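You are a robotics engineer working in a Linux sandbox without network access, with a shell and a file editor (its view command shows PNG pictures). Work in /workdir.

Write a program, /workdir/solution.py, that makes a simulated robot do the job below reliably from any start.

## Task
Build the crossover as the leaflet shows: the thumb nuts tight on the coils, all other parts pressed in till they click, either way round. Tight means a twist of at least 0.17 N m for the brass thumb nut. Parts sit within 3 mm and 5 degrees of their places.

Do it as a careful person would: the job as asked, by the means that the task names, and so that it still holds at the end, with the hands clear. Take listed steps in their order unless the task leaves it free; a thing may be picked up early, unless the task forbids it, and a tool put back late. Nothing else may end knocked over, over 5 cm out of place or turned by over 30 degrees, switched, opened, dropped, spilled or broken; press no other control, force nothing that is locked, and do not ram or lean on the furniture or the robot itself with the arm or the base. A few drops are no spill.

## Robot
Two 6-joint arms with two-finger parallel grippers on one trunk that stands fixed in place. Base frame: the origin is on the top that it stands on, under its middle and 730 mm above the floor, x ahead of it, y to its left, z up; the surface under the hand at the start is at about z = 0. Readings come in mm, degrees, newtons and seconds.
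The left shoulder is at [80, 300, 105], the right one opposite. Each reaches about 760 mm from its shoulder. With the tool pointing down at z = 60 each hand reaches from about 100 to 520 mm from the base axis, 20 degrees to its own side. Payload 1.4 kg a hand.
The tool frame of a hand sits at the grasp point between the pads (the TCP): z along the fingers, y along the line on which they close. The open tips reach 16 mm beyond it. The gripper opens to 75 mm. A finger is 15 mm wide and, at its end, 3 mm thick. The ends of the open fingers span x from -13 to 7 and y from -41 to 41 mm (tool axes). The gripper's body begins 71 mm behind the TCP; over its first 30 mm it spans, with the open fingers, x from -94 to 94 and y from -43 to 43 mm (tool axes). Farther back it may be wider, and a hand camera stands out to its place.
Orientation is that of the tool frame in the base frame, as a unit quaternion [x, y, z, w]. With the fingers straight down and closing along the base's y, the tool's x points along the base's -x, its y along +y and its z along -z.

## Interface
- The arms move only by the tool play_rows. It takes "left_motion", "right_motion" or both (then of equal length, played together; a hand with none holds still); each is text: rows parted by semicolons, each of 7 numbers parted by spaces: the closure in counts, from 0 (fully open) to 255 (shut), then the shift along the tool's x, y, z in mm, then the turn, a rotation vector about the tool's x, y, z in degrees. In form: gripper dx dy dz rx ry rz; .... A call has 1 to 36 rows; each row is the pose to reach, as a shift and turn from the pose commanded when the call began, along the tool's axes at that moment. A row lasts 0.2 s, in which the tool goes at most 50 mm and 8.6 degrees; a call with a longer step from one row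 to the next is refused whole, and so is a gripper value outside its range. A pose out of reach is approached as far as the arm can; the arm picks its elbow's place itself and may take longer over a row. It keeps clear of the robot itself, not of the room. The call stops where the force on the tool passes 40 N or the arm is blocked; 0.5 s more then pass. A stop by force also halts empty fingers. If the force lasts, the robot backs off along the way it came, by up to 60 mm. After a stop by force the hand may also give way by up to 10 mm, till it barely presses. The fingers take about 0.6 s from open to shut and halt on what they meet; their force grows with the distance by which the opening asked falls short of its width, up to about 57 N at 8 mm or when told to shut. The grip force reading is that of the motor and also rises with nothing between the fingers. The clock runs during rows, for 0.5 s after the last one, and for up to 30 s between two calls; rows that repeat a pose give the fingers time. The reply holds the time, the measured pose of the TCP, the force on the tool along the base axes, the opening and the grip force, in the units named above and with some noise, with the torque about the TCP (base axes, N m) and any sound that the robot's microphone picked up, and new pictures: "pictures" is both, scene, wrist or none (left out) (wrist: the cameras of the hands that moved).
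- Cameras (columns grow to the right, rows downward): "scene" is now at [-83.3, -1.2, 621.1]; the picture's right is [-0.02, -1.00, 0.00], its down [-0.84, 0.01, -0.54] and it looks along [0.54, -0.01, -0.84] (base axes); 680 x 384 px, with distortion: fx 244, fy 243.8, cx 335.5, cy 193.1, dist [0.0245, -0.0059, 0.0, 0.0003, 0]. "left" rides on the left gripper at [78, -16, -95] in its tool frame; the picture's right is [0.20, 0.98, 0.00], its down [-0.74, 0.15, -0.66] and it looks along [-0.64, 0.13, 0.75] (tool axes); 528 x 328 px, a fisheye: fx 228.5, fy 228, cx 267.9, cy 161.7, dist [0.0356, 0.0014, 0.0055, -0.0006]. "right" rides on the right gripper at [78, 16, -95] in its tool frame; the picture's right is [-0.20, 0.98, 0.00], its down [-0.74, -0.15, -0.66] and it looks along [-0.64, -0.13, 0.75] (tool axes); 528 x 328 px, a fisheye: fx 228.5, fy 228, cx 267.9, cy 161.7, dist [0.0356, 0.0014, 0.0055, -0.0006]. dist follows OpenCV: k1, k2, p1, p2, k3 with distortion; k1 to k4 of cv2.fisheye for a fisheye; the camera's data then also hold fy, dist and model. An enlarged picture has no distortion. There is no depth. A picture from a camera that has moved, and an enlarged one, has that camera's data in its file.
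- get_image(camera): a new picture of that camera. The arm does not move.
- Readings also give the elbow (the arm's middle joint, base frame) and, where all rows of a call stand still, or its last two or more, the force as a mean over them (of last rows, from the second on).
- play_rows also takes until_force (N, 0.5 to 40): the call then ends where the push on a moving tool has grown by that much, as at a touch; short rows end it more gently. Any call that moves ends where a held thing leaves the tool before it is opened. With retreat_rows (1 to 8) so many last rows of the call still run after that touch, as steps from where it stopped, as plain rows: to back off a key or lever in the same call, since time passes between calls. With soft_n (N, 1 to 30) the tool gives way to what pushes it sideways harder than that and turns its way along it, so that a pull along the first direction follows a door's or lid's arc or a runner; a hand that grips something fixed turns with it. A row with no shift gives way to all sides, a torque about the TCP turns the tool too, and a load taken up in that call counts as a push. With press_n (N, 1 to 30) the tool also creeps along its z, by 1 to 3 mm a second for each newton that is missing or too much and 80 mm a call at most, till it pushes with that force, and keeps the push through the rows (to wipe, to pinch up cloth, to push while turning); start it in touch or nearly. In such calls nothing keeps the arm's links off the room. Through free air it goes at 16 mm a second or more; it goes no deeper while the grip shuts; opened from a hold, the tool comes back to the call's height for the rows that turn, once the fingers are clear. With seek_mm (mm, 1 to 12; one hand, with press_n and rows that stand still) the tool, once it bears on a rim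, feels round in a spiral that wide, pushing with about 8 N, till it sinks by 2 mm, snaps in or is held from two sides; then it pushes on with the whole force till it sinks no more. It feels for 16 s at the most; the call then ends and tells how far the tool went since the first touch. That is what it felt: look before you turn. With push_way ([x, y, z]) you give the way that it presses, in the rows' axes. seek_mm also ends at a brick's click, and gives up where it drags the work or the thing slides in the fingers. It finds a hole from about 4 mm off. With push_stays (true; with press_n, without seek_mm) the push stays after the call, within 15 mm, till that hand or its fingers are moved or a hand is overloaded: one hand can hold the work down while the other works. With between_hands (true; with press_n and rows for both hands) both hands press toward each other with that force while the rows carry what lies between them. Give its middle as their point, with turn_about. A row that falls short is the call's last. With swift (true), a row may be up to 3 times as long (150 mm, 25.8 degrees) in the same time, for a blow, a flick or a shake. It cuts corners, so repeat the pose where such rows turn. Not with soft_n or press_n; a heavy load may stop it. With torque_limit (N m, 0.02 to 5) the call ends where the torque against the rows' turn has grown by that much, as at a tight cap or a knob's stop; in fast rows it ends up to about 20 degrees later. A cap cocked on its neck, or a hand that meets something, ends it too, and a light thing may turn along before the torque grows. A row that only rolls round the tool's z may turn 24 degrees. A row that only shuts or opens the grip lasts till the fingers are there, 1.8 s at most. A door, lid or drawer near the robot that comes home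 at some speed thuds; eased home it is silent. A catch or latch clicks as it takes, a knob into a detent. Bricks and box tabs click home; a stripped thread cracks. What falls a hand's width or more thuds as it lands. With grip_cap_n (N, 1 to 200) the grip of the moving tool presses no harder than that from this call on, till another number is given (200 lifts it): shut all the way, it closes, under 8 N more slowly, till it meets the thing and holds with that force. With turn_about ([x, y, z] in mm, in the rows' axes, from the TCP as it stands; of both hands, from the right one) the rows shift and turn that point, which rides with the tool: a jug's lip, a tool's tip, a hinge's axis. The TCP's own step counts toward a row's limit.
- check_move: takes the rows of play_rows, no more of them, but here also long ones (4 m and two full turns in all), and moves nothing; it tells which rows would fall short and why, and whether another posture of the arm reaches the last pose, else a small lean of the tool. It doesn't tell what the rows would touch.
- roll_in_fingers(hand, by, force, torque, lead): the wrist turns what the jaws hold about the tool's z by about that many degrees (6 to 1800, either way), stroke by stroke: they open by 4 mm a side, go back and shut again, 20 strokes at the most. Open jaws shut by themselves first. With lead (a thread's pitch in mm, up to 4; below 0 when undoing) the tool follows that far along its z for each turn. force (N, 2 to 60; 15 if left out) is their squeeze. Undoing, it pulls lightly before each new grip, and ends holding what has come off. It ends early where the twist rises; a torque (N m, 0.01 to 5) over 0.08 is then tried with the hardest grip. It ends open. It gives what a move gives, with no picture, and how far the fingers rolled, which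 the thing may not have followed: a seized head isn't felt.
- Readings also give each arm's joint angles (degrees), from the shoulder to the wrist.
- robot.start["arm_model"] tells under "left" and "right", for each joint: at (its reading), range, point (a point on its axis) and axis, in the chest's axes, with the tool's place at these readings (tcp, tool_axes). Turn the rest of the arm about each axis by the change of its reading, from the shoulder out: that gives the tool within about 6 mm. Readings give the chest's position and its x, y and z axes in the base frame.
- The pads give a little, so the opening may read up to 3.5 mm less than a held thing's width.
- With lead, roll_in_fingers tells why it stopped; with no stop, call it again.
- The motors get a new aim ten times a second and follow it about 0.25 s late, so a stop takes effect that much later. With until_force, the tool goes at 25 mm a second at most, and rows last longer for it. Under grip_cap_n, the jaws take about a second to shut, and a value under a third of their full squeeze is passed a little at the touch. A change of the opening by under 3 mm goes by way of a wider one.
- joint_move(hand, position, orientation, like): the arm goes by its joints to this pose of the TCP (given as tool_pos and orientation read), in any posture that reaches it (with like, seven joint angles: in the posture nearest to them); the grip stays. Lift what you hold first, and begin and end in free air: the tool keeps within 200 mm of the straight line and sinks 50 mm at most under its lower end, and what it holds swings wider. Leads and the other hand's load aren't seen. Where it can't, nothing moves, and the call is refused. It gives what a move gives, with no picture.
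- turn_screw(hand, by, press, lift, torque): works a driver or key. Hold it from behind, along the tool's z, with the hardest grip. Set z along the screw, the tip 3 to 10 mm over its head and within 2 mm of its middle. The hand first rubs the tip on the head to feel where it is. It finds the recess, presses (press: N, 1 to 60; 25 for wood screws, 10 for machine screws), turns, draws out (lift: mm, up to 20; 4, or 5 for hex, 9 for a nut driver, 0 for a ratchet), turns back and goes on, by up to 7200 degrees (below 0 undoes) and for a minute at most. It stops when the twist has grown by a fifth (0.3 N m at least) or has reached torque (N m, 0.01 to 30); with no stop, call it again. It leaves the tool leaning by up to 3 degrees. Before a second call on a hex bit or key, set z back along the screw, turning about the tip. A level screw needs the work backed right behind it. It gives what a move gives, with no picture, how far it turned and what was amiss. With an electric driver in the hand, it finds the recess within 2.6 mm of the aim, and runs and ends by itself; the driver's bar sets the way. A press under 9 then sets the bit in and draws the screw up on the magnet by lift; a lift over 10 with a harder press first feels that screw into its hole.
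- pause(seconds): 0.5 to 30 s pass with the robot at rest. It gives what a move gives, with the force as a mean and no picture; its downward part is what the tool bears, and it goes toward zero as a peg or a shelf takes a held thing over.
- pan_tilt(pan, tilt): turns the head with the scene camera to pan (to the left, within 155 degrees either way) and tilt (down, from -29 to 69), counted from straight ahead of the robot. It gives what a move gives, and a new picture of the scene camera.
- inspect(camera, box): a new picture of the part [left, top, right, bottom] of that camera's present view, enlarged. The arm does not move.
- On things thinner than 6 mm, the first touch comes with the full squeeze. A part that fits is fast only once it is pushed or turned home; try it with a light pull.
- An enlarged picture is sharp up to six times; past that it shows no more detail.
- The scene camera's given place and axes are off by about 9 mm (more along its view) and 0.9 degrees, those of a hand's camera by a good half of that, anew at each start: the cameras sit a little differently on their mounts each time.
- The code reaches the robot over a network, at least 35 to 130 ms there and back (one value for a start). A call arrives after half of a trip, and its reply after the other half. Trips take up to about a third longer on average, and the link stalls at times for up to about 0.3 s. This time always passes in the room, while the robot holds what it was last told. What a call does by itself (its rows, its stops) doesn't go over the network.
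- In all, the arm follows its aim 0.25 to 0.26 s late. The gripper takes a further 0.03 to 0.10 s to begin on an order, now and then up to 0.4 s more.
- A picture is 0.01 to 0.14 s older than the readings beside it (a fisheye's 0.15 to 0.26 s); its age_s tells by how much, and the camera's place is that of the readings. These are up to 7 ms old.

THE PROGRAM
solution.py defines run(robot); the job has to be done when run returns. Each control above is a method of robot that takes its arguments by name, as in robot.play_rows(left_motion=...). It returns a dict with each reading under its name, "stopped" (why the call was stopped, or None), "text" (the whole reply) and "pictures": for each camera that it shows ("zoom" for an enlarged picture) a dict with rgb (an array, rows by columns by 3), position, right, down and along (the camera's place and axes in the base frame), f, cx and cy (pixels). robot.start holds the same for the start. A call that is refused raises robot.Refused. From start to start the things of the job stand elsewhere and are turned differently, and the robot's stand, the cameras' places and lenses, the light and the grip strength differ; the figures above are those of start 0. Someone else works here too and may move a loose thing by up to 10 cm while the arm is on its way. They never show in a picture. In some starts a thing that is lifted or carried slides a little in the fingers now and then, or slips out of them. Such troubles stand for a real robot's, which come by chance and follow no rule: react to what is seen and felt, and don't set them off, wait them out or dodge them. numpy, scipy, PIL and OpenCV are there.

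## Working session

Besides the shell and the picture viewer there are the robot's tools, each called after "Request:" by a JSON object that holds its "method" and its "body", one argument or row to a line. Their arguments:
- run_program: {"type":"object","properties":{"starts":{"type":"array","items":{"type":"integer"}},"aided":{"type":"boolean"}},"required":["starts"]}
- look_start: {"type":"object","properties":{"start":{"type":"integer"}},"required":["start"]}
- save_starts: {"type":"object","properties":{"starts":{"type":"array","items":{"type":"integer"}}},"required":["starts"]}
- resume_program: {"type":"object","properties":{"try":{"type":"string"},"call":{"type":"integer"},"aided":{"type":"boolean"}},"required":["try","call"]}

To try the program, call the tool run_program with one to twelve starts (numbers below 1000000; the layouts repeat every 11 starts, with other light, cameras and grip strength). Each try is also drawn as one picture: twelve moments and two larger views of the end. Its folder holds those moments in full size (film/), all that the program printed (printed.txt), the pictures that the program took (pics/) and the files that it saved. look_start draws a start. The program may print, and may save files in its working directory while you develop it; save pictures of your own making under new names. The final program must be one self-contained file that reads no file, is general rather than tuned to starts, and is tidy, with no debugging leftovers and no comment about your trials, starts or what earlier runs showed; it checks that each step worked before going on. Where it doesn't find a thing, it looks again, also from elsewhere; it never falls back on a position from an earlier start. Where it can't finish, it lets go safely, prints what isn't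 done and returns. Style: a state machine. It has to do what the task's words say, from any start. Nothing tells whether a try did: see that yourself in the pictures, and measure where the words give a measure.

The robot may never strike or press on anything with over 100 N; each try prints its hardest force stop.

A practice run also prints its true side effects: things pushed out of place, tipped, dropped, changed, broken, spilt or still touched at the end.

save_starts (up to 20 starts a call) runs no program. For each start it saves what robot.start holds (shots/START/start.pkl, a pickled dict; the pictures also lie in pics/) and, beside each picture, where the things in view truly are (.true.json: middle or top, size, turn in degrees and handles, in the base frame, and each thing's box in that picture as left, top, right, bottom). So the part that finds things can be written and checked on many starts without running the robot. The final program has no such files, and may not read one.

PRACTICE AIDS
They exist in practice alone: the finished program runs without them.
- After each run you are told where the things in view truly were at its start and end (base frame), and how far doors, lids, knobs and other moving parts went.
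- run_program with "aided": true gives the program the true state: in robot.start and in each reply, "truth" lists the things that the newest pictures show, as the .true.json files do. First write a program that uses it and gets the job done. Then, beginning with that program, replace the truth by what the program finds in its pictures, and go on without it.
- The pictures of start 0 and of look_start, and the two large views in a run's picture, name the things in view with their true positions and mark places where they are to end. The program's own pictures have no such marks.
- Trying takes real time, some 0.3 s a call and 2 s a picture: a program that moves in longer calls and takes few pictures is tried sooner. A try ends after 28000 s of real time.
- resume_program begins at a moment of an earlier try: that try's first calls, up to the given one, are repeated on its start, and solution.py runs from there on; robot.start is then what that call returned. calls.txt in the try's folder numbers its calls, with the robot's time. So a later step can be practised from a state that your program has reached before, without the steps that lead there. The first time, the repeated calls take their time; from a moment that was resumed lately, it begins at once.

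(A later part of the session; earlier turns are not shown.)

```bash
cd /workdir && cat src/h_planner.py && cat tself.py
```

```text
# ----------------------------------------------------------------------------
# Planning grasps. A part that no single grasp takes from where it lies to its
# place is put down on the mat on the way, turned as needed, for a new grasp.
# ----------------------------------------------------------------------------

@dataclass
class Move:
    """One carry: who grasps the part how, and the pose that it is taken to."""
    arm: Arm
    tool: np.ndarray
    width: float
    opening: float
    target: np.ndarray
    final: bool
    cost: float


class Planner:
    PITCH_STEP = 7.5
    PITCHES = np.arange(-180, 180, PITCH_STEP)
    DEPTHS = np.array([4.5, 3, 1.5, 0, -2])  # of the fingertips beyond the part's middle
    DEPTH_COSTS = np.array([0, 0.1, 0.25, 0.5, 1.5])
    TIPPING_COSTS = {0: 0.0, 1: 0.8, -1: 0.8, 2: 2.5, -2: 2.5}  # for letting go so many pitch steps off level
    REGRASP_COST = 5.0
    WIDE, NARROW = 15.0, 6.0  # what the fingers open beyond a part's width to take it and to leave it
    SQUEEZES = [(WIDE, 2.0, 0.0), (9.0, 1.0, 3.0), (6.0, -1.5, 12.0)]  # spare opening, least clearance, cost
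    LIFT = 50.0
    SPOTS = [(x, y) for x, ys in ((-126, (-55, 20, -130, 100, -210)), (-40, (230, -230)), (60, (230, -230)),
                                  (126, (-55, 40, -150)), (-100, (300, -300))) for y in ys]

    def __init__(self, arms, room):
        self.arms, self.room = arms, room

    @classmethod
    @functools.cache
    def grasps(cls, kind):
        """The widths across which a part can be held, and tool poses in its frame by width, pitch and depth."""
        middle = shift(z=kind.handle)
        frames = [(kind.size[1], middle), (kind.size[0], middle @ spin(z=90)), (kind.size[2], spin(x=90))]
        widths, frames = zip(*frames[::1 + kind.round])
        return widths, np.array([[[frame @ spin(y=180 + pitch) @ shift(z=depth - TIP) for depth in cls.DEPTHS]
                                  for pitch in cls.PITCHES] for frame in frames])

    def rate(self, arm, tools, opening, lift, exact=False, least=2.0, spare=6.0):
        """The cost of having the hand at each of these poses and lifting it from there; infinite where it can't.

        Exact work asks for an upright hand and a view that is neither flat nor plumb. least is the clearance that the hand needs,
        spare the angle that its joints must keep from their limits.
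        """
        costs = np.full(tools.shape[:-2], np.inf)
        sight = -tools[..., 2, :3] @ arm.calibration.mount[:3, 2]
        chosen = (tools[..., 2, 2] < -0.6) & (sight > 0.12)
        if exact:
            chosen &= (tools[..., 2, 2] < -0.83) & (sight > 0.42) & (sight < 0.96)
        if not chosen.any():
            return costs
        tools = tools[chosen]
        margin = np.minimum(arm.margin(tools), arm.margin(shift(z=lift) @ tools))
        wrists = (tools @ (-40, 0, -140, 1))[:, :2]
        for other in self.arms:
            if other is not arm:
                margin[norm(wrists - other.calibration.tool(other.PARK)[:2, 3]) < 205] = -1
        tight, roomy = np.full((2, len(tools)), -np.inf)
        reachable = margin > spare
        tight[reachable], roomy[reachable] = self.room.clearance(tools[reachable], arm.points(opening))
        tilt, slant, lean = np.degrees([np.arccos(np.minimum(-tools[:, 2, 2], 1)), np.arccos(np.minimum(sight[chosen], 1)),
                                        np.arcsin(np.clip(tools[:, 2, 1], -1, 1))])
        cost = ((tilt / (19 if exact else 32)) ** 2 + (np.maximum(slant - 48, 0) / 16) ** 2 + (lean / 20) ** 2
                + (np.maximum(14 - margin, 0) / 10) ** 2 + np.clip(4 - tight, 0, 2) / 3 + np.clip(3 - roomy, 0, 9) / 6)
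        costs[chosen] = np.where(tight >= least, cost, np.inf)
        return costs

    def options(self, kind, matrix, spare, lift, exact=False, least=2.0, stay=0.0):
        """For a part at a pose, the best tool pose and its cost by arm, closing axis, pitch and depth.

        stay weighs how far the arm would have to go from where it is.
        """
        widths, grasps = self.grasps(kind)
        tools = matrix @ kind.symmetries[:, None, None, None] @ grasps
        costs = np.array([np.stack([self.rate(arm, tools[:, axis], width + spare, lift, exact, least)
                                    for axis, width in enumerate(widths)], 1) for arm in self.arms])
        if stay:
            for arm, cost in zip(self.arms, costs):
                finite = np.isfinite(cost)
                way = np.abs(arm.calibration.joints(tools[finite], rounds=0) - arm.joints).max(-1)
                cost[finite] += stay * np.minimum(np.nan_to_num(way, nan=180) / 30, 1 + 0.5 * arm.parked)
        best = costs.argmin(1)
        return tools[(best, *np.indices(best.shape)[1:])], costs.min(1)

    def spots(self, kind, others):
        """Spots on the mat with room for a part."""
        return [spot for spot in self.SPOTS
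                if all(norm(other.position[:2] - spot) > kind.bound + other.kind.bound + 12 for other in others)]

    def plan(self, part, places, others, stay, failures=()):
        """The next move that takes a part towards one of these places, and that place."""
        kind = part.kind
        tools, takings = map(np.array, zip(*(self.options(kind, part.pose, spare, self.LIFT, least=least, stay=stay)
                                             for spare, least, _ in self.SQUEEZES)))
        takings += np.reshape(self.SQUEEZES, (-1, 1, 1, 1, 1, 3))[..., 2]
        for failed in failures:
            takings += 3 * (np.abs(tools - failed)[..., :3, :3].max((-1, -2)) < 0.3)
        holding = self.DEPTH_COSTS + 1.2 * np.arange(takings.shape[2])[:, None, None]
        taking = takings.min(0) + holding
        goals = np.array([self.options(kind, place.pose, self.NARROW, place.hover, True)[1] for place in places])
        finishing = goals.min(0)
        onward, rests = finishing, []
        if (taking + finishing).min() > self.REGRASP_COST:
            rests = [shift(*spot, MAT_TOP + kind.below(rest)) @ rest
                     for spot in self.spots(kind, others)[:9] for rest in kind.rests(30, kind.reversible)]
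            level = np.array([self.options(kind, rest, self.WIDE, self.LIFT)[1] for rest in rests])
            leaving = np.array([np.roll(level, -steps, axis=3) + cost for steps, cost in self.TIPPING_COSTS.items()])
            for _ in range(3):
                ahead = (level + holding + onward).reshape(len(rests), -1).min(1)
                detours = leaving + self.REGRASP_COST + ahead[:, None, None, None, None]
                onward = np.minimum(finishing, detours.min((0, 1)))
        total = taking + onward
        grasp = np.unravel_index(total.argmin(), total.shape)
        if not np.isfinite(total[grasp]):
            return None, None
        arm, axis, pitch, depth = grasp
        place = places[goals[(slice(None), *grasp)].argmin()]
        squeeze, width = takings[(slice(None), *grasp)].argmin(), self.grasps(kind)[0][axis]
        move = Move(self.arms[arm], tools[(squeeze, *grasp)], width, width + self.SQUEEZES[squeeze][0],
                    place.pose, True, total[grasp])
        if onward[grasp] < finishing[grasp]:
            tipping, rest = np.unravel_index(detours[(..., *grasp)].argmin(), detours.shape[:2])
            pitch = (pitch + list(self.TIPPING_COSTS)[tipping]) % len(self.PITCHES)
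            tool = self.options(kind, rests[rest], self.WIDE, self.LIFT)[0][arm, axis, pitch, depth]
            target = tool @ inverse(move.tool) @ part.pose
            move.target, move.final = shift(z=MAT_TOP + kind.below(target) - target[2, 3]) @ target, False
        return move, place

    def stroke(self, place, opening):
        """The arm and the tool poses for the longest clockwise stroke round a nut's axis."""
        turns = np.array([spin(z=-angle) for angle in np.arange(0, 720, self.PITCH_STEP)])
        best, found = -np.inf, (None, None)
        for arm, pitch in itertools.product(self.arms, np.flatnonzero(np.abs(self.PITCHES) < 25)):
            tools = place.pose @ turns @ self.grasps(place.kind)[1][0, pitch, 0]
            costs = self.rate(arm, tools, opening, place.hover, True)
            runs, count = ndimage.label(np.isfinite(costs))
            for run in (np.flatnonzero(runs == number + 1) for number in range(count)):
                merit = len(run) - 3 * costs[run].mean() - 2 * arm.parked
                if 8 < len(run) <= len(turns) / 2 and merit > best:
                    best, found = merit, (arm, tools[run])
        return found
from rebuild import *
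rows=pickle.load(open('v/bound.pkl','rb'))
job=Job(FR(1)); KK={a.hand:a.kinematics for a in job.arms}
R=[r for r in rows if r[3] is not None]; n=len(R)
T=np.array([blend(r[2],r[3],.5) for r in R]); side=np.array([1 if r[0]=='left' else -1 for r in R]); op=np.array([r[1] for r in R])
T[:,0,3]-=60; T[:,1,3]-=300*side
J=np.array([(r[4]+r[5])/2 for r in R])
EL=np.array([apply(KK[r[0]]._links(j)[1],KK[r[0]].points[2])-(60,300*s,0) for r,j,s in zip(R,J,side)])
WP=np.array([apply(KK[r[0]]._links(j)[2],KK[r[0]].points[3])-(60,300*s,0) for r,j,s in zip(R,J,side)])
K=KK['right']; print('wrist in tool',K.wrist_in_tool,K.lengths)
W=T[:,:3,:3]@K.wrist_in_tool+T[:,:3,3]; out=unit(W*(1,1,0)); lat=np.cross(Z,out); SH=20*out+105*Z
def seg(a,b,k): return [np.array(a,float)+(np.array(b,float)-a)*t for t in np.linspace(0,1,k)]
def boxd(P,h): q=np.abs(P)-h; return norm(np.maximum(q,0))+np.minimum(q.max(-1),0)
P0=dict(pa=36,pb=100,ph=20,r1=36,h1=70,r2=35,l2=35,r3=28,
 mf=10,mf2=12,mc=20,cx=78,cz=-95,mr=12,bx0=-94,bx1=5,by=43,bz0=-71,bz1=-101,mb=10,mx=-44,mm=40,mw=45,fy=23,fx=7)
def model(p,full=False):
    g=dict(zip(P0,p)); G=[]
    def add(pts,r): G.append((np.array(pts,float)[None].repeat(n,0),r))
    add([(0,0,0)]*2,g['mf']); add([(0,0,0)]*2,g['mf']); add([(0,0,0)]*2,g['mf2']); add([(0,0,0)]*2,g['mf2']); add([(0,0,0)]*2,g['mf2'])
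    for k,(x,y,z) in enumerate(((3,2,14),(4,6,-11),(g['fx'],(6+g['fy'])/2,-35),(g['fx'],g['fy'],-60),(-65,4,-60))):
        G[k][0][:]=(x,0,z); G[k][0][:,:,1]=(op[:,None]/2+y)*(1,-1)
    add([(g['cx'],0,g['cz'])],g['mc']); G[-1][0][:,0,1]=-16*side
    add(seg((g['cx'],0,g['cz']),(-20,0,-150),5)[1:],g['mr'])
    add([(x,y,z) for x in np.linspace(g['bx0'],g['bx1'],4) for y in np.linspace(-g['by'],g['by'],4) for z in (g['bz0'],g['bz1'])],g['mb'])
    add(seg((g['mx'],0,-110),(g['mx'],0,-160),3),g['mm']); add([K.wrist_in_tool],g['mw'])
    D=[]
    for pts,r in G:
        P=pts@T[:,:3,:3].swapaxes(1,2)+T[:,None,:3,3]
        d1=boxd(P,np.array([g['pa'],g['pb'],g['ph']]))
        d2=boxd(np.stack([norm(P[...,:2]),P[...,2]],-1),np.array([g['r1'],g['h1']]))
        Q=P-SH[:,None]; a=(Q*lat[:,None]).sum(-1); d3=boxd(np.stack([norm(Q-a[...,None]*lat[:,None]),a],-1),np.array([g['r2'],g['l2']]))
        u=(EL-SH)[:,None]; t=np.clip((Q*u).sum(-1)/(u*u).sum(-1),0,1); d4=norm(Q-t[...,None]*u)-g['r3']
        D.append(np.stack([d1,d2,d3,d4],-1).min(1)-r)
    D=np.stack(D,1)
    return D if full else D.min((1,2))
if __name__=='__main__':
    p0=np.array(list(P0.values()),float)
    f=least_squares(lambda p:np.r_[model(p),(p-p0)/15],p0,loss='soft_l1',f_scale=2)
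    print({k:round(v,1) for k,v in zip(P0,f.x)}); r=model(f.x); print(np.percentile(r,[0,1,5,25,50,75,95,99,100]).round(1))
    D=model(f.x,True); idx=D.reshape(n,-1).argmin(1); import collections
    for k,c in sorted(collections.Counter(idx).items()): print('hand',k//4,'body',k%4,c,np.percentile(r[idx==k],[0,50,100]).round(1))
    for i in np.argsort(-r)[:10]: print(r[i].round(),T[i,:3,3].round(),J[i].round(),side[i],idx[i]//4,idx[i]%4)
```

```bash
cd /workdir && cat src/j_job.py
```

```text
# ----------------------------------------------------------------------------
# The job. Each state does one step, checks it and returns the next state.
# ----------------------------------------------------------------------------

def raised(tool, height):
    """The tool drawn back upwards within the plane of its fingers."""
    return shift(*(height * unit(Z - tool[2, 1] * tool[:3, 1]))) @ tool


class Job:
    MOST_FAILURES = 10
    NUT_PITCH, NUT_TURNS, NUT_OPENING = 1.0, 6.0, 42.0
    NUT_BEARS, NUT_TIGHT = 0.14, 0.32  # twists in N m

    def __init__(self, robot):
        self.robot = robot
        self.head = Head(robot)
        self.arms = [Arm(robot, hand) for hand in HANDS]
        self.fixed = [Body(BOARD, np.eye(4)), Body(GROUND, np.eye(4))]
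        self.room = self.planner = None
        self.trunk, self.phantoms = [], []  # phantoms: parts that a closer look did not bear out
        self.loose, self.fitted, self.slack = [], {}, None  # slack: the place of a nut that is yet to be tightened
        self.part = self.place = self.move = None
        self.held = None  # the held part's pose in the tool
        self.engaged = self.level = False  # whether that part is in its socket, and whether it lay level there
        self.counts, self.failed_grasps, self.misses = Counter(), [], []

    def run(self):
        state = self.survey
        while state:
            log(f'[{state.__name__}]', clock(self))  #DEV
            try:
                state = state()
            except (Trouble, self.robot.Refused) as trouble:
                print(f"{state.__name__}: {trouble}")
                log('TROUBLE', trouble)  #DEV
                state = self.after_trouble(state)
        for place in self.todo:
            print(f"Not done: the {place.kind.name} at {place.at} is not fitted.")
        if self.slack:
            print(f"Not done: the thumb nut at {self.slack.at} is not tight.")

    def after_trouble(self, state):
        if state == self.let_go:
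            return None
        if state == self.stop:
            return self.let_go
        return self.stop if self.count("failures") > self.MOST_FAILURES else self.recover

    def count(self, name):
        self.counts[name] += 1
        return self.counts[name]

    @property
    def todo(self):
        return [place for place in PLACES if place not in self.fitted]

    @property
    def arm(self):
        return self.move.arm

    def others(self):
        """All parts but the one at hand."""
        return [part for part in (*self.loose, *self.fitted.values()) if part is not self.part]

    def give_way(self, arm):
        for other in self.arms:
            if other is not arm:
                other.park(self.room)

    def travel(self, arm, tool, opening):
        self.give_way(arm)
        load = np.zeros((0, 3)) if self.held is None else apply(self.held, self.part.kind.points)
        arm.calibration.residual = np.eye(4)
        arm.travel(arm.calibration.joints(tool), self.room, np.vstack([arm.points(opening), load]))

    # -- Seeing with a hand's camera -------------------------------------------

    def surroundings(self, arm, view):
        """What a hand's camera may see besides the board: the ground, the parts and the hand."""
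        tool = view.pose @ inverse(arm.calibration.mount)
        carried = [] if self.held is None else [Body(self.part.solids, tool @ self.held)]
        return [*self.fixed[1:], *self.others(), Body(finger_solids(arm.opening) + PALM, tool), *carried]

    def register(self, arm, view, guess, prior, stages):
        """Correct the pose of a hand's camera by the board's edges."""
        view.pose = inverse(guess) @ view.pose
        for steps in stages:
            fit = fit_pose(view, self.fixed[0], self.surroundings(arm, view), prior, steps, 6)
            view.pose = inverse(fit.pose) @ view.pose
        log('  register', round(fit.support, 2), round(fit.evidence), difference(view.pose, arm.camera, arm.tool[:3, 3]))  #DEV
        keep('board', view, self.fixed[0], self.surroundings(arm, view), fit.support)  #DEV
        return fit.support > 0.47

    def sight_board(self, arm, point):
        """Take a picture of the board round a point and take out what is left of the arm's error there."""
        for radius, reach in ((62, 4.5), (110, 14)):
            view = arm.look(point, radius)
            guess = search_pose(view, [np.eye(4)], BOARD, self.surroundings(arm, view), reach * view.scale(point), 2.5)
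            if self.register(arm, view, guess, information(2.5, 0.35, about=point), ((2.5, 1.5), (1.0,))):
                arm.calibration.residual = view.pose @ inverse(arm.camera) @ arm.calibration.residual
                return view
        raise Trouble("the board does not show in the hand's picture")

    def doubt(self, part):
        """What speaks against a part: that it lies in the robot's trunk, or where it was sought in vain."""
        if any(body.distance(part.position) < 15 for body in self.trunk):
            return 2.0
        return 0.25 * sum(other.kind is part.kind and norm(other.position - part.position) < 15 for other in self.phantoms)

    def sight_part(self, arm, kind, point, radius, least=0.75):
        """The loose part of this kind that a hand's camera shows near a point, if any."""
        view = arm.look(point, radius)
        scenery = [self.fixed[0], *self.surroundings(arm, view)]
        finder = Finder(view, scenery, point, 1.5)
        spots = finder.spots(kind)
        found = finder.best(kind, [point, *spots[norm((spots - point)[:, :2]) < radius][:2]], least)
        keep('look', view, found[0] if found else None, scenery, bool(found))  #DEV
        for part in found:
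            grounded = finder.settle(kind, part.pose, self.fixed)
            log('  size cue', kind.name, (part.pose - grounded)[:3, 3])  #DEV
            part.pose = blend(grounded, part.pose, 0.6)
            return part

    def sight_near(self, arm, view, expected, sway):
        """Fit the part at hand where it is expected or, if that is clearly better, slid or turned in the fingers."""
        kind, centre = self.part.kind, expected[:3, 3]
        tool = view.pose @ inverse(arm.calibration.mount)
        others = near(view, [*self.fixed, *self.others(), Body(finger_solids(arm.opening), tool)],
                      centre, 2.5 * kind.bound)
        scale = view.scale(centre)
        steps = np.maximum(scale * np.array([0.7, 0.45, 0.25, 0.15]), 0.8)

        def fit(pitches, spread):
            guesses = [nudge(expected, np.r_[0, 0, 0, pitch * tool[:3, 1]], centre) for pitch in pitches]
            start = search_pose(view, guesses or [expected], kind.solids, others,
                                11 * scale * bool(guesses), 0.6 * scale, 1.5 * scale)
            prior = information(1.0, spread, tool[:3, :3])
            return fit_part(view, kind, start, others, prior, steps, 0.7 * scale)

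        fits = [fit((), 0.05), fit((0,), 0.05), fit(range(-24, 25, 8), sway)]
        turned = norm(difference(fits[2].pose, expected, centre)[3:])
        if kind.round:  # its outline says little of its lean
            doubt = 18 if turned > 9 else np.inf
        else:
            doubt = -3 if 3 < turned < 12 else 15
        best = fits[np.argmax([fit.evidence / scale for fit in fits] - np.array([0, 5, doubt]))]
        log('  near', [f'{f.support:.2f}/{f.evidence / scale:.0f}' for f in fits], 'moved', difference(fits[0].pose, expected, centre)[:3] @ tool[:3, :3], 'turned', difference(fits[2].pose, expected, centre)[3:] @ tool[:3, :3], 'SLID' * (best is fits[1]) + 'TURNED' * (best is fits[2]))  #DEV
        keep('held', view, Body(kind.solids, best.pose), others, best.support)  #DEV
        if best.support < 0.4:
            raise Trouble(f"the {kind.name} does not show where it should")
        return best.pose

    def sight_held(self, view, foot=None):
        """See how the held part lies in the fingers.

        Its size in the picture tells its distance only roughly. That follows better from the height of
        its foot on the ground or, in free air, from the fact that a part which slides goes straight down.
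        """
        tool = view.pose @ inverse(self.arm.calibration.mount)
        expected = tool @ self.held
        seen = self.sight_near(self.arm, view, expected, (0.5, 6, 0.5))
        ray, gap = unit(seen[:3, 3] - view.eye), (seen - expected)[:3, 3]
        if foot is not None:
            seen = view.slide(seen, 0, foot + self.part.kind.below(seen))
        elif abs(gap @ ray) > 5 and norm(np.cross(gap, ray)) < 2 and not self.misses:
            seen = shift(*(-0.2 * ray * (gap @ ray))) @ seen
            log('  SIZE')  #DEV
        else:
            seen = self.plumb(view, seen, expected)
        log('  held', *(difference(seen, expected, expected[:3, 3]).reshape(2, 3)))  #DEV
        self.held = inverse(tool) @ seen

    @staticmethod
    def plumb(view, seen, model):
        """A pose moved along the line of sight till it is as nearly above or below a model as can be."""
        ray, gap = seen[:3, 3] - view.eye, (model - seen)[:3, 3]
        weighted = ray * (1, 1, 0.01)
        return shift(*(ray * (gap @ weighted) / (ray @ weighted))) @ seen

    def check_grip(self, arm, width):
        if not -4 < arm.opening - width < 2:
            raise Trouble(f"the fingers are {arm.opening:.0f} mm apart on a part {width:.0f} mm wide")

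    # -- Finding things --------------------------------------------------------

    def survey(self):
        """Find the loose parts with the scene camera."""
        self.part = None
        self.give_way(None)
        view = self.head.overview(self.count("surveys") - 1)
        if self.room is None:
            self.fixed.append(self.head.leaflet())
            for arm in self.arms:
                arm.calibration.base = self.head.base
            self.map_room()
        finder = Finder(view, [*self.fixed, *self.fitted.values()], np.zeros(3), 0.1, self.doubt)
        found = finder.find_all([place.kind for place in self.todo], 0.8 - 0.12 * min(self.counts["searches"], 3))
        for part, earlier in itertools.product(found, self.loose):
            if part.kind is earlier.kind and norm(part.position - earlier.position) < 20:
                part.pose = part.kind.twin(part.pose, earlier.pose)
        self.loose = found
        log('  found', len(self.loose), 'of', len(self.todo), [(p.kind.name, p.position.round().tolist()) for p in self.loose])  #DEV
        keep('scene', view, None, [], True)  #DEV
        self.room.furnish(self.others())
        return self.calibrate

    def map_room(self):
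        self.trunk = [Body(MAST, self.head.base), *(arm.pedestal for arm in self.arms)]
        self.room = Room([*self.fixed, *self.trunk, Body(FURNITURE, np.eye(4))])
        self.room.furnish(self.others())
        self.planner = Planner(self.arms, self.room)

    def viewpoints(self, arm, targets, distance):
        """Poses in free air from which a hand's camera is aimed at one of these points."""
        aim = inverse(shift(z=distance)) @ inverse(arm.calibration.mount)
        tools = np.array([shift(*target) @ spin(z=heading) @ spin(y=180 + pitch) @ spin(x=lean)
                          @ pose(arm.calibration.mount[:3, :3]) @ aim
                          for target in targets for heading in range(0, 360, 20)
                          for pitch in (-10, 12, 34) for lean in (-20, 0, 20)])
        costs = self.planner.rate(arm, tools, FULL_OPENING, 10, least=36)
        return tools[np.isfinite(costs) & (arm.margin(tools) > 12)]

    def calibrate(self):
        """Calibrate each arm from a few widely different views of the board."""
        for arm in self.arms:
            calibration = arm.calibration
            if len(calibration.samples) >= 7:
                continue
            side = np.sign((calibration.base @ np.r_[arm.kinematics.base, 1])[1])
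            tools = self.viewpoints(arm, [(x, side * y, 0) for x in (-30, 20) for y in (-40, 30, 95)], 235)
            joints = calibration.joints(tools) * (2.5, 1.5, 1.5, 1.5, 1.5, 0.7)
            chosen = [norm(joints - joints.mean(0)).argmin()]
            for _ in range(11):
                chosen.append(norm(joints[:, None] - joints[chosen]).min(1).argmax())
            chosen[1:7] = sorted(chosen[1:7], key=lambda index: joints[index, 5])
            views, mounted = [], False
            for tool in tools[chosen]:
                if len(calibration.samples) < 7:
                    self.travel(arm, tool, FULL_OPENING)
                    views.append(arm.look(apply(arm.camera, (0, -12, 235)), 160))
                    mounted |= arm.find_mount(views)
                    self.add_sample(arm, views[-1])
            arm.light = np.median([view.light_on_mat([self.fixed[0], *self.surroundings(arm, view)]) for view in views], 0)
            log('  values', arm.hand, step_of(calibration.mount), '\n', calibration.values)  #DEV
            if len(calibration.samples) < 7 or not mounted:
                calibration.samples = []
                raise Trouble(f"the {arm.hand} hand's camera does not show the board and the fingers")
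            self.map_room()
        return self.choose

    def add_sample(self, arm, view):
        view.pose = arm.camera
        guesses = [nudge(np.eye(4), np.r_[0, 0, 0, angle * view.pose[:3, 2]], view.eye) for angle in (-4, 0, 4)]
        guess = search_pose(view, guesses, BOARD, self.surroundings(arm, view), 45 if arm.calibration.samples else 84, 3)
        if self.register(arm, view, guess, information(20, 3), ((3, 3, 2), (1.3, 0.8))):
            arm.calibration.add(arm.joints, arm.play, view.pose)

    def search(self):
        """Look for a missing part from elsewhere: with the head turned, then with the hands' cameras."""
        searches, kind = self.count("searches"), self.todo[0].kind
        if searches > 4:
            print(f"There is no {kind.name} that a hand can take.")
            return self.stop
        if searches != 3:
            return self.survey
        self.part = None
        for arm, side in zip(self.arms, (1, -1)):
            for x, y in ((-160, 60), (-130, 300), (20, 320), (170, 280), (140, 80), (0, 60)):
                target = np.array([x, side * y, MAT_TOP])
                tools = self.viewpoints(arm, [target], 270)
                if len(tools):
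                    arm.closure = 0.0
                    self.travel(arm, tools[self.planner.rate(arm, tools, FULL_OPENING, 10).argmin()], FULL_OPENING)
                    part = self.sight_part(arm, kind, target, 170, 0.85)
                    if part:
                        self.loose.append(part)
                        return self.choose
        return self.survey

    # -- Picking up ------------------------------------------------------------

    def plan(self, part, stay):
        self.part = part
        self.room.furnish(self.others())
        places = [place for place in self.todo if place.kind is part.kind]
< truncated lines 289-410 >
...rm, self.seat(self.place.hover), self.move.width)
        self.misses, self.arm.clicked = [], False
        return self.align

    def align(self):
        """Hold the part a little above its stud or socket and correct by a picture."""
        arm, gap = self.arm, self.place.depth + 6
        for _ in range(3):
            before = self.held
            self.sight_place()
            log('  offset', self.offset(), 'height', round(self.height(), 1))  #DEV
            if norm(turn_vector(inverse(before) @ self.held)) > 4:
                if self.count("turns") % 4 == 0:
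                    raise Trouble(f"the {self.part.kind.name} keeps turning in the fingers")
                return self.carry
            change = difference(self.seat(gap), arm.tool, arm.tool[:3, 3])
            if norm(change[:3]) < 3 and norm(change[3:]) < 2:
                break
            arm.settle(self.seat(gap), 2.0, 40)
        return self.insert

    def next_aim(self):
        """Where to try: close to the place, but away from the spots at which the part has stayed on the rim."""
        spots = lattice((-3, -3), (3, 3), 0.25)
        sight = unit((self.place.pose - self.arm.camera)[:2, 3])
        belief = np.exp(-0.5 * ((spots @ sight / 1.3) ** 2 + (spots @ (-sight[1], sight[0]) / 0.7) ** 2))
        for miss in self.misses:
            belief *= 1 - 0.8 * np.exp(-0.5 * (norm(spots - miss) / 0.7) ** 2)
        return spots[(np.exp(-0.5 * (norm(spots[:, None] - spots) / 0.9) ** 2) @ belief).argmax()]

    def insert(self):
        """Lower the part; if it stays on the rim, see where it is and try again."""
        arm, place, aim = self.arm, self.place, self.next_aim()
        if self.misses:
            arm.glide(shift(z=5) @ arm.tool, 40, free=False)
            arm.glide(self.seat(place.depth + 6, aim), 40)
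        arm.glide(self.seat(place.depth - 6, aim), 20, push=place.push)
        log('  entered', round(self.height() - place.depth, 1), 'aim', aim, 'offset', self.offset(), arm.clicked)  #DEV
        depth = place.depth if arm.clicked else self.sight_depth()
        if place.fixing == "click" and 1.3 < depth < 3:
            arm.glide(self.seat(place.depth - 6, aim), 20, push=14)
            log('  nudged', round(self.height() - place.depth, 1), arm.clicked)  #DEV
            depth = place.depth if arm.clicked else self.sight_depth()
        if depth >= 3:
            self.engaged = True
            return self.press if place.fixing == "click" else self.lower
        if not self.misses or self.height() > place.depth:
            part, eye = arm.tool @ self.held, arm.camera[:3, 3]
            self.held = inverse(arm.tool) @ along_ray(part, eye, part[:3, 3] - eye, place.pose[2, 3] + place.depth)
        self.misses.append(self.offset())
        log('  MISS', self.offset())  #DEV
        if len(self.misses) > 11:
            raise Trouble(f"the {place.kind.name} does not go in")
        return self.insert

    def sight_depth(self):
        """How far the part has gone in: by the hand's height and, till the rim has been felt, by the line of sight."""
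        view, place = self.sight_place(), self.place
        sighted = (self.plumb(view, self.arm.tool @ self.held, place.pose) - place.pose)[2, 3]
        log('  depth', round(place.depth - sighted, 1), round(place.depth - self.height(), 1), 'offset', self.offset())  #DEV
        return place.depth - (self.height() if self.misses else (self.height() + sighted) / 2)

    def rest(self):
        """How far above its place the part is when the hand lets go."""
        return self.NUT_TURNS * self.NUT_PITCH * (self.place.fixing == "thread")

    def lower(self):
        """Slide a coil down its stud, or a nut down to its thread, easing off where it catches."""
        for _ in range(10):
            before = self.height()
            if before < self.rest() + 1.5:
                break
            self.arm.glide(self.seat(max(self.rest(), before - 10)), 40, push=1.5)
            log('  lowered', round(self.height() - self.rest(), 1), 'offset', self.offset())  #DEV
            if self.height() < self.rest() + 3:
                break
            if before - self.height() < 3:
                self.arm.glide(self.seat(self.height() + 4), 40, free=False)
        return self.release

    def press(self):
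        """Press the held part into its socket."""
        arm = self.arm
        if not arm.clicked:
            arm.glide(self.seat(), 25, push=14)
            log('  pressed', round(self.height(), 1), 'offset', self.offset(), arm.clicked)  #DEV
        arm.glide(self.seat(), 40, push=1.0)
        return self.release

    def release(self):
        """Let go, and see whether the part is in; if it is not, take it again, higher up, and go on."""
        arm, place, kind = self.arm, self.place, self.part.kind
        seated(self)  #DEV
        arm.grip(self.move.width + Planner.NARROW)
        self.held, self.engaged = None, False
        view = self.sight_board(arm, place.pose[:3, 3])
        self.part.pose = expected = shift(z=self.rest()) @ self.move.target
        seen = self.plumb(view, self.sight_near(arm, view, expected, 4), expected)
        miss = difference(kind.twin(seen, expected), expected, expected[:3, 3])
        log('  home', miss, arm.clicked)  #DEV
        self.level = norm(miss[3:]) < 3.5
        limit = 4.0 if place.fixing == "click" else 2.5
        if not arm.clicked and (norm(miss[:3]) > limit or norm(miss[3:]) > 3 * limit):
            return self.regrip(seen)
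        arm.glide(shift(z=kind.size[2] / 2 + 14) @ arm.tool, 80)
        return self.thumb if place.fixing == "click" else self.placed

    def thumb(self):
        """Press on the part's top with the fingertips, which sets it level and clicks it home."""
        arm, kind = self.arm, self.part.kind
        top = self.place.pose[:3, 3] + kind.size[2] / 2 * Z
        tool = pose(arm.goal[:3, :3], top) @ shift(z=-TIP)
        arm.grip(3)
        arm.settle(shift(z=7) @ tool, 1.2, 60)
        for force in (12, 19):
            arm.glide(tool, 25, push=force)
            log('  thumb', force, (arm.tool - tool)[:3, 3], arm.clicked)  #DEV
            if arm.clicked:
                break
        left = (arm.tool - tool)[2, 3]
        arm.glide(shift(z=20) @ tool, 60)
        if arm.clicked:
            return self.placed
        if not (kind.two_faced and self.level and left < 2.5):
            raise Trouble(f"the {kind.name} does not click")
        print(f"The {kind.name} lies in its place but does not click, so it is taken to be upside down.")
        self.part.pose = self.part.pose @ spin(x=180)
        self.rise(arm)
        return self.choose

    def placed(self):
        """Count the part as fitted."""
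        self.loose.remove(self.part)
        self.fitted[self.place], self.part = Part(self.place.kind, self.place.pose), None
        self.room.furnish(self.others())
        if self.place.fixing == "thread":
            self.slack = self.place
        return self.tighten if self.slack else self.done

    def regrip(self, seen):
        arm = self.arm
        if self.count("regrips") > 3:
            raise Trouble(f"the {self.part.kind.name} does not go home")
        tips = apply(arm.tool, (0, 0, TIP))[2] - seen[2, 3]
        arm.glide(shift(z=np.clip(self.part.kind.size[2] / 2 - 5 - tips, 0, 4)) @ arm.tool, 40)
        arm.grip(0)
        self.check_grip(arm, self.move.width)
        self.held = inverse(arm.tool) @ seen
        self.sight_place()
        arm.glide(self.seat(self.height() + 2), 40, free=False)
        self.misses = []
        return self.insert

    def tighten(self):
        """Run the nut down stroke by stroke, the last turns slowly, till the twist shows it tight."""
        place = self.place = self.slack
        self.part = self.fitted[place]
        self.room.furnish(self.others())
        arm, tools = self.planner.stroke(place, self.NUT_OPENING)
        if arm is None:
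            raise Trouble("no hand can turn the thumb nut")
        self.room.furnish([self.part, *self.others()])
        arm.closure = arm.closure_for(self.NUT_OPENING)
        self.travel(arm, shift(z=place.hover) @ tools[0], self.NUT_OPENING)
        left = self.turns_left(arm)
        sweep = (len(tools) - 1) * Planner.PITCH_STEP / 360

        def stroke(turns):
            return arm.calibration.joints(shift(z=self.NUT_PITCH * max(turns, 0)) @ tools)

        arm.settle(shift(z=self.NUT_PITCH * left) @ tools[0], 1.0, 60)
        while True:
            arm.grip(0)
            self.check_grip(arm, place.kind.size[0])
            if left - sweep > 1.0:
                arm.twist(stroke(left - 1.5))
            elif self.snug(arm, stroke(left - 1.5)):
                break
            reached = norm(stroke(left) - arm.joints).argmin()
            left -= reached * Planner.PITCH_STEP / 360
            log('  stroke', round(left, 2), 'twist', round(arm.moment[2], 2), 'at', (arm.tool @ inverse(tools[reached]) @ place.pose)[:3, 3] - place.pose[:3, 3], arm.opening)  #DEV
            if left < -3:
                raise Trouble("the thumb nut does not get tight")
            arm.grip(self.NUT_OPENING)
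            arm.twist(stroke(left)[reached::-1])
        arm.unwind()
        arm.grip(self.NUT_OPENING)
        arm.glide(shift(z=place.hover) @ arm.tool, 80)
        if self.turns_left(arm) > 2:
            raise Trouble("the thumb nut is tight before it is down")
        self.slack = self.part = None
        return self.done

    def snug(self, arm, path):
        """Turn the nut slowly along a stroke, and step by step once it bears. Tells whether it is tight."""
        at = 0
        while at < len(path) - 1:
            at += 1
            arm.twist(path[at:at + 1])
            log('  snug', at, round(arm.moment[2], 2))  #DEV
            if arm.moment[2] > self.NUT_TIGHT:
                return True
            if arm.moment[2] < self.NUT_BEARS and at < len(path) - 4:
                arm.twist(path[at + 1:-2], self.NUT_BEARS)
                at = norm(path - arm.joints).argmin()
        return False

    def turns_left(self, arm):
        """How many turns the nut is above its coil, as a picture shows."""
        home = self.place.pose
        view = self.sight_board(arm, home[:3, 3])
        seen = self.sight_near(arm, view, shift(z=3) @ home, 2)
        log('  nut above', round((self.plumb(view, seen, home) - home)[2, 3], 1))  #DEV
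        return (self.plumb(view, seen, home) - home)[2, 3] / self.NUT_PITCH

    def done(self):
        print(f"Fitted: the {self.place.kind.name} at {self.place.at}.")
        self.counts = Counter(checks=self.counts["checks"])
        self.failed_grasps, self.phantoms = [], []
        return self.choose

    # -- Troubles and the end --------------------------------------------------

    def free_hands(self):
        """Put a part that is still held back on the mat, open the fingers and lift the hands."""
        for arm in self.arms:
            if arm.parked:
                continue
            if self.held is not None and not self.engaged and arm.closure > 250 and arm.opening > 4:
                self.put_back()
                continue
            if arm.closure > 250:
                arm.unwind()
                arm.grip(arm.opening + Planner.NARROW + 2)
            self.held, self.engaged = None, False
            self.rise(arm)

    def rise(self, arm):
        """Lift a hand straight up, clear of the tallest things."""
        height = 85 - apply(arm.tool, (0, 0, TIP))[2]
        for rise in np.arange(height, 3, -10):
            if arm.margin(raised(arm.tool, rise)) > 1:
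                arm.glide(raised(arm.tool, rise), 80)
                break

    def put_back(self):
        """Lay the held part on the mat: flat if that can be, else as it is held or with the hand upright."""
        arm, kind = self.arm, self.part.kind
        self.rise(arm)
        lying = pose((arm.tool @ self.held)[:3, :3])
        rests = pose(kind.levelled(lying, 0)[:3, :3]), lying, pose(align(arm.tool[:3, 2], -Z)) @ lying
        for rest, drop in itertools.product(rests, (1, 8)):
            targets = np.array([shift(*spot, MAT_TOP + kind.below(rest) + drop) @ spin(z=angle) @ rest
                                for spot in self.planner.spots(kind, self.others()) for angle in range(0, 360, 30)])
            tools = targets @ inverse(self.held)
            costs = self.planner.rate(arm, tools, self.move.width + Planner.WIDE, Planner.LIFT, least=0.0)
            costs += np.nan_to_num(np.abs(arm.calibration.joints(tools) - arm.joints).max(-1)) / 40
            if np.isfinite(costs.min()):
                self.travel(arm, shift(z=Planner.LIFT - 10) @ tools[costs.argmin()], self.move.width)
                return self.put(targets[costs.argmin()])
        raise Trouble(f"there is no room to put the {kind.name} down")

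    def recover(self):
        """After a trouble, free the hands and look at the table afresh."""
        if self.engaged and self.arm.opening > self.move.width - 4:
            return self.release
        self.free_hands()
        return self.survey

    def verify(self):
        """With the hands clear, see that every part is in its place."""
        self.part = None
        self.give_way(None)
        view, missing = self.head.overview(self.count("checks") - 1), []
        for place, part in self.fitted.items():
            self.part = part
            others = near(view, [*self.fixed, *self.others()], part.position, 2 * part.kind.bound)
            fit = fit_pose(view, part, others, information(1.0, 0.5), (1.3, 0.8), 2.5)
            miss = norm((self.plumb(view, fit.pose, part.pose) - part.pose)[:3, 3])
            log('  verify', part.kind.name, round(fit.support, 2), round(miss, 1))  #DEV
            if fit.support < 0.35 or miss > 5:
                missing.append(place)
        keep('scene', view, None, [], True)  #DEV
        if missing and self.counts["checks"] < 3:
            return self.verify
        for place in missing:
            del self.fitted[place]
        return self.survey if missing else self.stop

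    def stop(self):
        """End with the hands empty and clear of the work."""
        self.free_hands()
        self.give_way(None)

    def let_go(self):
        """Open the fingers, low over the table, where nothing better has worked."""
        for arm in self.arms:
            if arm.closure > 250:
                if self.held is not None and not self.engaged:
                    points = np.vstack([arm.points(FULL_OPENING), apply(self.held, self.part.kind.points)])
                    drop = self.room.clearance(arm.tool[None], points)[1, 0] - 3
                    drops = [drop for drop in np.linspace(drop, 0, 8) if arm.margin(shift(z=-drop) @ arm.tool) > 1]
                    arm.glide(shift(z=-max(drops, default=0)) @ arm.tool, 60)
                arm.grip(arm.opening + Planner.WIDE)
                self.rise(arm)


def run(robot):
    Job(robot).run()
```

```bash
cd /workdir && sed -n 283,415p src/j_job.py; cat tplan.py; cat tmap.py; cat rebuild.py
```

```text
    # -- Picking up ------------------------------------------------------------

    def plan(self, part, stay):
        self.part = part
        self.room.furnish(self.others())
        places = [place for place in self.todo if place.kind is part.kind]
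        move, place = self.planner.plan(part, places, self.others(), stay, self.failed_grasps)
        log('  plan', part.kind.name, step_of(part.pose).round(), move and f'{move.arm.hand} {move.width} {move.opening} {step_of(move.tool @ spin(y=180)).round()} cost {move.cost:.1f} {move.final} {step_of(move.target).round()}')  #DEV
        return move, place

    def choose(self):
        """Of the parts that come next in the leaflet, take one that lies on the board or else the easiest."""
        if self.slack:
            return self.tighten
        if not self.todo:
            return self.verify
        plans = [(*self.plan(part, 0.4), part) for part in self.loose if part.kind is self.todo[0].kind]
        plans = [plan for plan in plans if plan[0]]
        if not plans:
            self.phantoms += [part for part in self.loose if part.kind is self.todo[0].kind]
            return self.search
        self.move, self.place, self.part = min(
            plans, key=lambda plan: (ground_level(plan[2].position) < BOARD_TOP, plan[0].cost))
        self.counts["looks"] = self.counts["regrips"] = 0
        return self.look

    def look(self):
        """Go above the part, find it from close by and plan again."""
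        arm, part = self.arm, self.part
        self.room.furnish([part, *self.others()])
        arm.closure = arm.closure_for(self.move.opening)
        above = raised(self.move.tool, Planner.LIFT)
        self.travel(arm, above, self.move.opening)
        seen = (self.sight_part(arm, part.kind, part.position, part.kind.bound + 26)
                or self.sight_part(arm, part.kind, part.position, 130))
        if not seen:
            self.phantoms.append(part)
            raise Trouble(f"the {part.kind.name} is not where it was")
        log('  seen', round(seen.support, 2), round(seen.colour, 2), seen.position - part.position, 'tilt', round(part.kind.tilt(seen.pose), 1))  #DEV
        moved = norm(seen.position - part.position)
        part.pose = part.kind.twin(seen.pose, part.pose)
        looks = self.count("looks")
        move, place = self.plan(part, 1.5 * looks)
        if move is None or looks > 5:
            raise Trouble(f"there is no grasp for the {part.kind.name}")
        self.move, self.place = move, place
        change = difference(raised(move.tool, Planner.LIFT), above, above[:3, 3])
        return self.grasp if move.arm is arm and moved < 15 and norm(change[3:]) < 32 else self.look

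    def grasp(self):
        """Take the part, and see how it lies in the fingers before it leaves the ground."""
        arm, move, part = self.arm, self.move, self.part
        self.failed_grasps.append(move.tool)
        self.misses = []
        arm.closure = arm.closure_for(move.opening)
        if norm(turn_vector(inverse(arm.goal) @ move.tool)) > 6:
            arm.glide(raised(move.tool, Planner.LIFT))
        arm.settle(raised(move.tool, part.kind.bound + 4), 1.5)
        arm.settle(move.tool, 1.2, 60)
        arm.grip(0)
        self.check_grip(arm, move.width)
        self.held = inverse(move.tool) @ part.pose
        self.held[[0, 2], 3] = apply(inverse(arm.tool), part.position)[[0, 2]]
        self.sight_held(arm.look(part.position, part.kind.bound + 9), part.position[2] - part.kind.below(part.pose))
        arm.glide(raised(arm.goal, Planner.LIFT))
        self.check_grip(arm, move.width)
        return self.carry if move.final else self.set_down

    def set_down(self):
        """Leave the part on the mat for a new grasp."""
        arm, move, part = self.arm, self.move, self.part
        self.travel(arm, shift(z=Planner.LIFT - 10) @ move.target @ inverse(self.held), move.width)
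        self.check_grip(arm, move.width)
        self.sight_held(arm.look(move.target[:3, 3] + (Planner.LIFT - 10) * Z, part.kind.bound + 12))
        self.put(move.target)
        self.failed_grasps.pop()
        if self.count("regrasps") > 5:
            raise Trouble(f"the {part.kind.name} does not come to lie as it should")
        return self.choose

    def put(self, target):
        """Lower the held part on to the mat and let go of it."""
        arm, tool = self.arm, target @ inverse(self.held)
        arm.settle(shift(z=6) @ tool, 2.0)
        arm.glide(shift(z=-0.5) @ tool, 25, free=False)
        arm.grip(self.move.width + Planner.WIDE)
        self.held = None
        self.part.pose = self.part.kind.levelled(target, MAT_TOP)
        arm.glide(raised(tool, Planner.LIFT))

    # -- Fitting ---------------------------------------------------------------

    def height(self):
        """How far the held part is above its place."""
        return (self.arm.tool @ self.held)[2, 3] - self.place.pose[2, 3]

    def seat(self, height=0.0, aside=(0, 0)):
        """The tool's pose that has the held part so far above and beside its place."""
        return shift(*aside, height) @ self.move.target @ inverse(self.held)

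    def offset(self):
        """How far the foot of the held part is beside its place."""
        foot = (0, 0, -np.sign(self.move.target[2, 2]) * self.part.kind.size[2] / 2)
        return (apply(self.arm.tool @ self.held, foot) - apply(self.move.target, foot))[:2]

    def sight_place(self):
        """See the board and the held part in one picture."""
        self.check_grip(self.arm, self.move.width)
        view = self.sight_board(self.arm, (self.arm.tool @ self.held)[:3, 3] - 6 * Z)
        self.sight_held(view)
        return view

    def face_place(self):
        """Turn the part's target the way that leaves the hand most room."""
        arm, move, place = self.arm, self.move, self.place
        targets = place.pose @ place.kind.symmetries
        tools = targets @ inverse(self.held)
        costs = self.planner.rate(arm, tools, move.width + Planner.NARROW, place.hover, least=-3.0, spare=2.0)
        log('  facing', costs.min())  #DEV
        if not np.isfinite(costs.min()):
            raise Trouble(f"the {place.kind.name} can't be fitted the way it lies in the fingers")
        costs += np.nan_to_num(np.abs(arm.calibration.joints(tools) - arm.joints).max(-1)) / 150
        move.target = targets[costs.argmin()]

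    def carry(self):
        """Bring the part above its place."""
        self.face_place()
        self.travel(self.arm, self.seat(self.place.hover), self.move.width)
        self.misses, self.arm.clicked = [], False
        return self.align

    def align(self):
        """Hold the part a little above its stud or socket and correct by a picture."""
from pal import *
class R: pass
robot=R(); robot.start=pickle.load(open('runs/020_start15/log.pkl','rb'))[0][2]
arms=[Arm(robot,h) for h in HANDS]
for a in arms: a.calibration.base=shift(-357,-65,-23); a.parked=True; a.joints=a.PARK
rng=np.random.default_rng(int(os.environ.get('SEED',0)))
if 'SEED' in os.environ:
    for a in arms: a.calibration.values[0]=rng.normal(0,2,6)
for K in [int(a) for a in sys.argv[1:]] or list(M):
    d=M[K]; t0=time.time(); room=Room([Body(BOARD,np.eye(4)),Body(GROUND,np.eye(4)),Body(LEAFLET,d['leaflet']),Body(FURNITURE,np.eye(4)),Body(MAST,arms[0].calibration.base),*(a.pedestal for a in arms)]); print('== layout',K-11,'room',round(time.time()-t0,1))
    loose=[Part(next(k for k in KINDS if k.name==n),P) for n,P in d['parts']]; placed=[]; todo=list(PLACES); pl=Planner(arms,room); out=[]; t0=time.time()
    while todo:
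        kind=todo[0].kind; places=[p for p in todo if p.kind is kind]; best=None
        for part in [p for p in loose if p.kind is kind]:
            others=[p for p in loose+placed if p is not part]; room.furnish(others)
            m,place=pl.plan(part,places,others,0.3)
            if m and (best is None or m.cost<best[0].cost): best=(m,place,part)
        if best is None: out.append(f'FAIL {kind.name} '+str([p.position for p in loose if p.kind is kind])); todo.pop(0); continue
        m,place,part=best
        if m.cost>4.5 or not m.final: out.append(f"{kind.name} {part.position.round()} t{kind.tilt(part.pose):.0f} {m.arm.hand} w{m.width}+{m.opening-m.width} tilt{angle_between(m.tool[:3,2],-Z):.0f} cost {m.cost:.1f} -> {'goal' if m.final else ''} {m.target[:2,3].round()} t{kind.tilt(m.target):.0f}")
        if m.final and place.fixing=='thread' and K==11: room.furnish([p for p in loose+placed if p is not part]); a,T=pl.stroke(place,42); print(place.at,a.hand,len(T),angle_between(T[0][:3,2],-Z),a.calibration.joints(T[[0,len(T)//2,-1]]).round())
        if m.final: loose.remove(part); todo.remove(place); placed.append(Part(kind,place.pose))
        else:
            T=m.target; ax=np.abs(T[2,:3]).argmax(); T=pose(align(T[:3,ax]*np.sign(T[2,ax]),Z)@T[:3,:3],T[:3,3]); T[2,3]=MAT_TOP+kind.below(T); part.pose=T
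            if len(out)>30: break
    print('\n'.join('   '+o for o in out)); print('   time',round(time.time()-t0,1))
from rebuild import *
job,d=rebuild(sys.argv[1],5); job.room.furnish([]); P=job.planner
xs=np.arange(280,-300,-20); ys=np.arange(380,-421,-20)
for name in sys.argv[2:]:
    kind=KN[name]; print(name); t0=time.time()
    for x in xs:
        row=''
        for y in ys:
            g=ground_level(np.array([x,y,0.])); worst=0
            if min(b.distance(np.array([x,y,g+10.])) for b in job.trunk+job.fixed[2:])<kind.size[0]/2: row+='# '; continue
            for h in ((0,) if kind.round else (0,45,90,135)):
                M=shift(x,y,g+kind.size[2]/2)@spin(z=h); c=np.inf
                for spare,least,extra in P.SQUEEZES:
                    c=min(c,P.options(kind,M,spare,50,least=least)[1].min()+extra)
                    if c<20: break
                worst+=not np.isfinite(c)
            row+=('. ' if not worst else 'X ' if kind.round else f'{worst} ')
        print(f'{x:5d}',row)
    print(time.time()-t0)
from kidx import *
import lib2
lib2.log=lambda *a:None; lib2.keep=lambda *a:None
class FR:
    def __init__(s,K): s.start=pickle.load(open(f'/workdir/shots/{K%11}/start.pkl','rb')); s.Refused=KeyError
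def rebuild(run,n,leaf=(205,0)):
    K=int(run.split('start')[1]); job=Job(FR(K)); C=pickle.load(open(f'/workdir/runs/{run}/calib.pkl','rb'))
    for a,(h,s,v,b,m) in zip(job.arms,C):
        c=a.calibration; c.samples,c.values,c.base,c.mount=s,v,b,m; J,P,_=map(np.array,zip(*s)); c.usual_bend=c._bend(J,P,v).mean(0); a.joints=a.PARK.copy(); a.parked=True
    L=[l for l in open(f'/workdir/runs/{run}/log.txt') if 'leaflet' in l][0]; st=np.array(L[L.index('[')+1:L.index(']')].split(),float)
    job.fixed.append(Body(LEAFLET,motion(st))); job.head.base=C[0][3]; job.map_room()
    d=load_k(run,n); job.loose=[Part(KN[k],p) for k,p in d['parts']]; job.room.furnish(job.loose); job.held=d['held']
    return job,d
```

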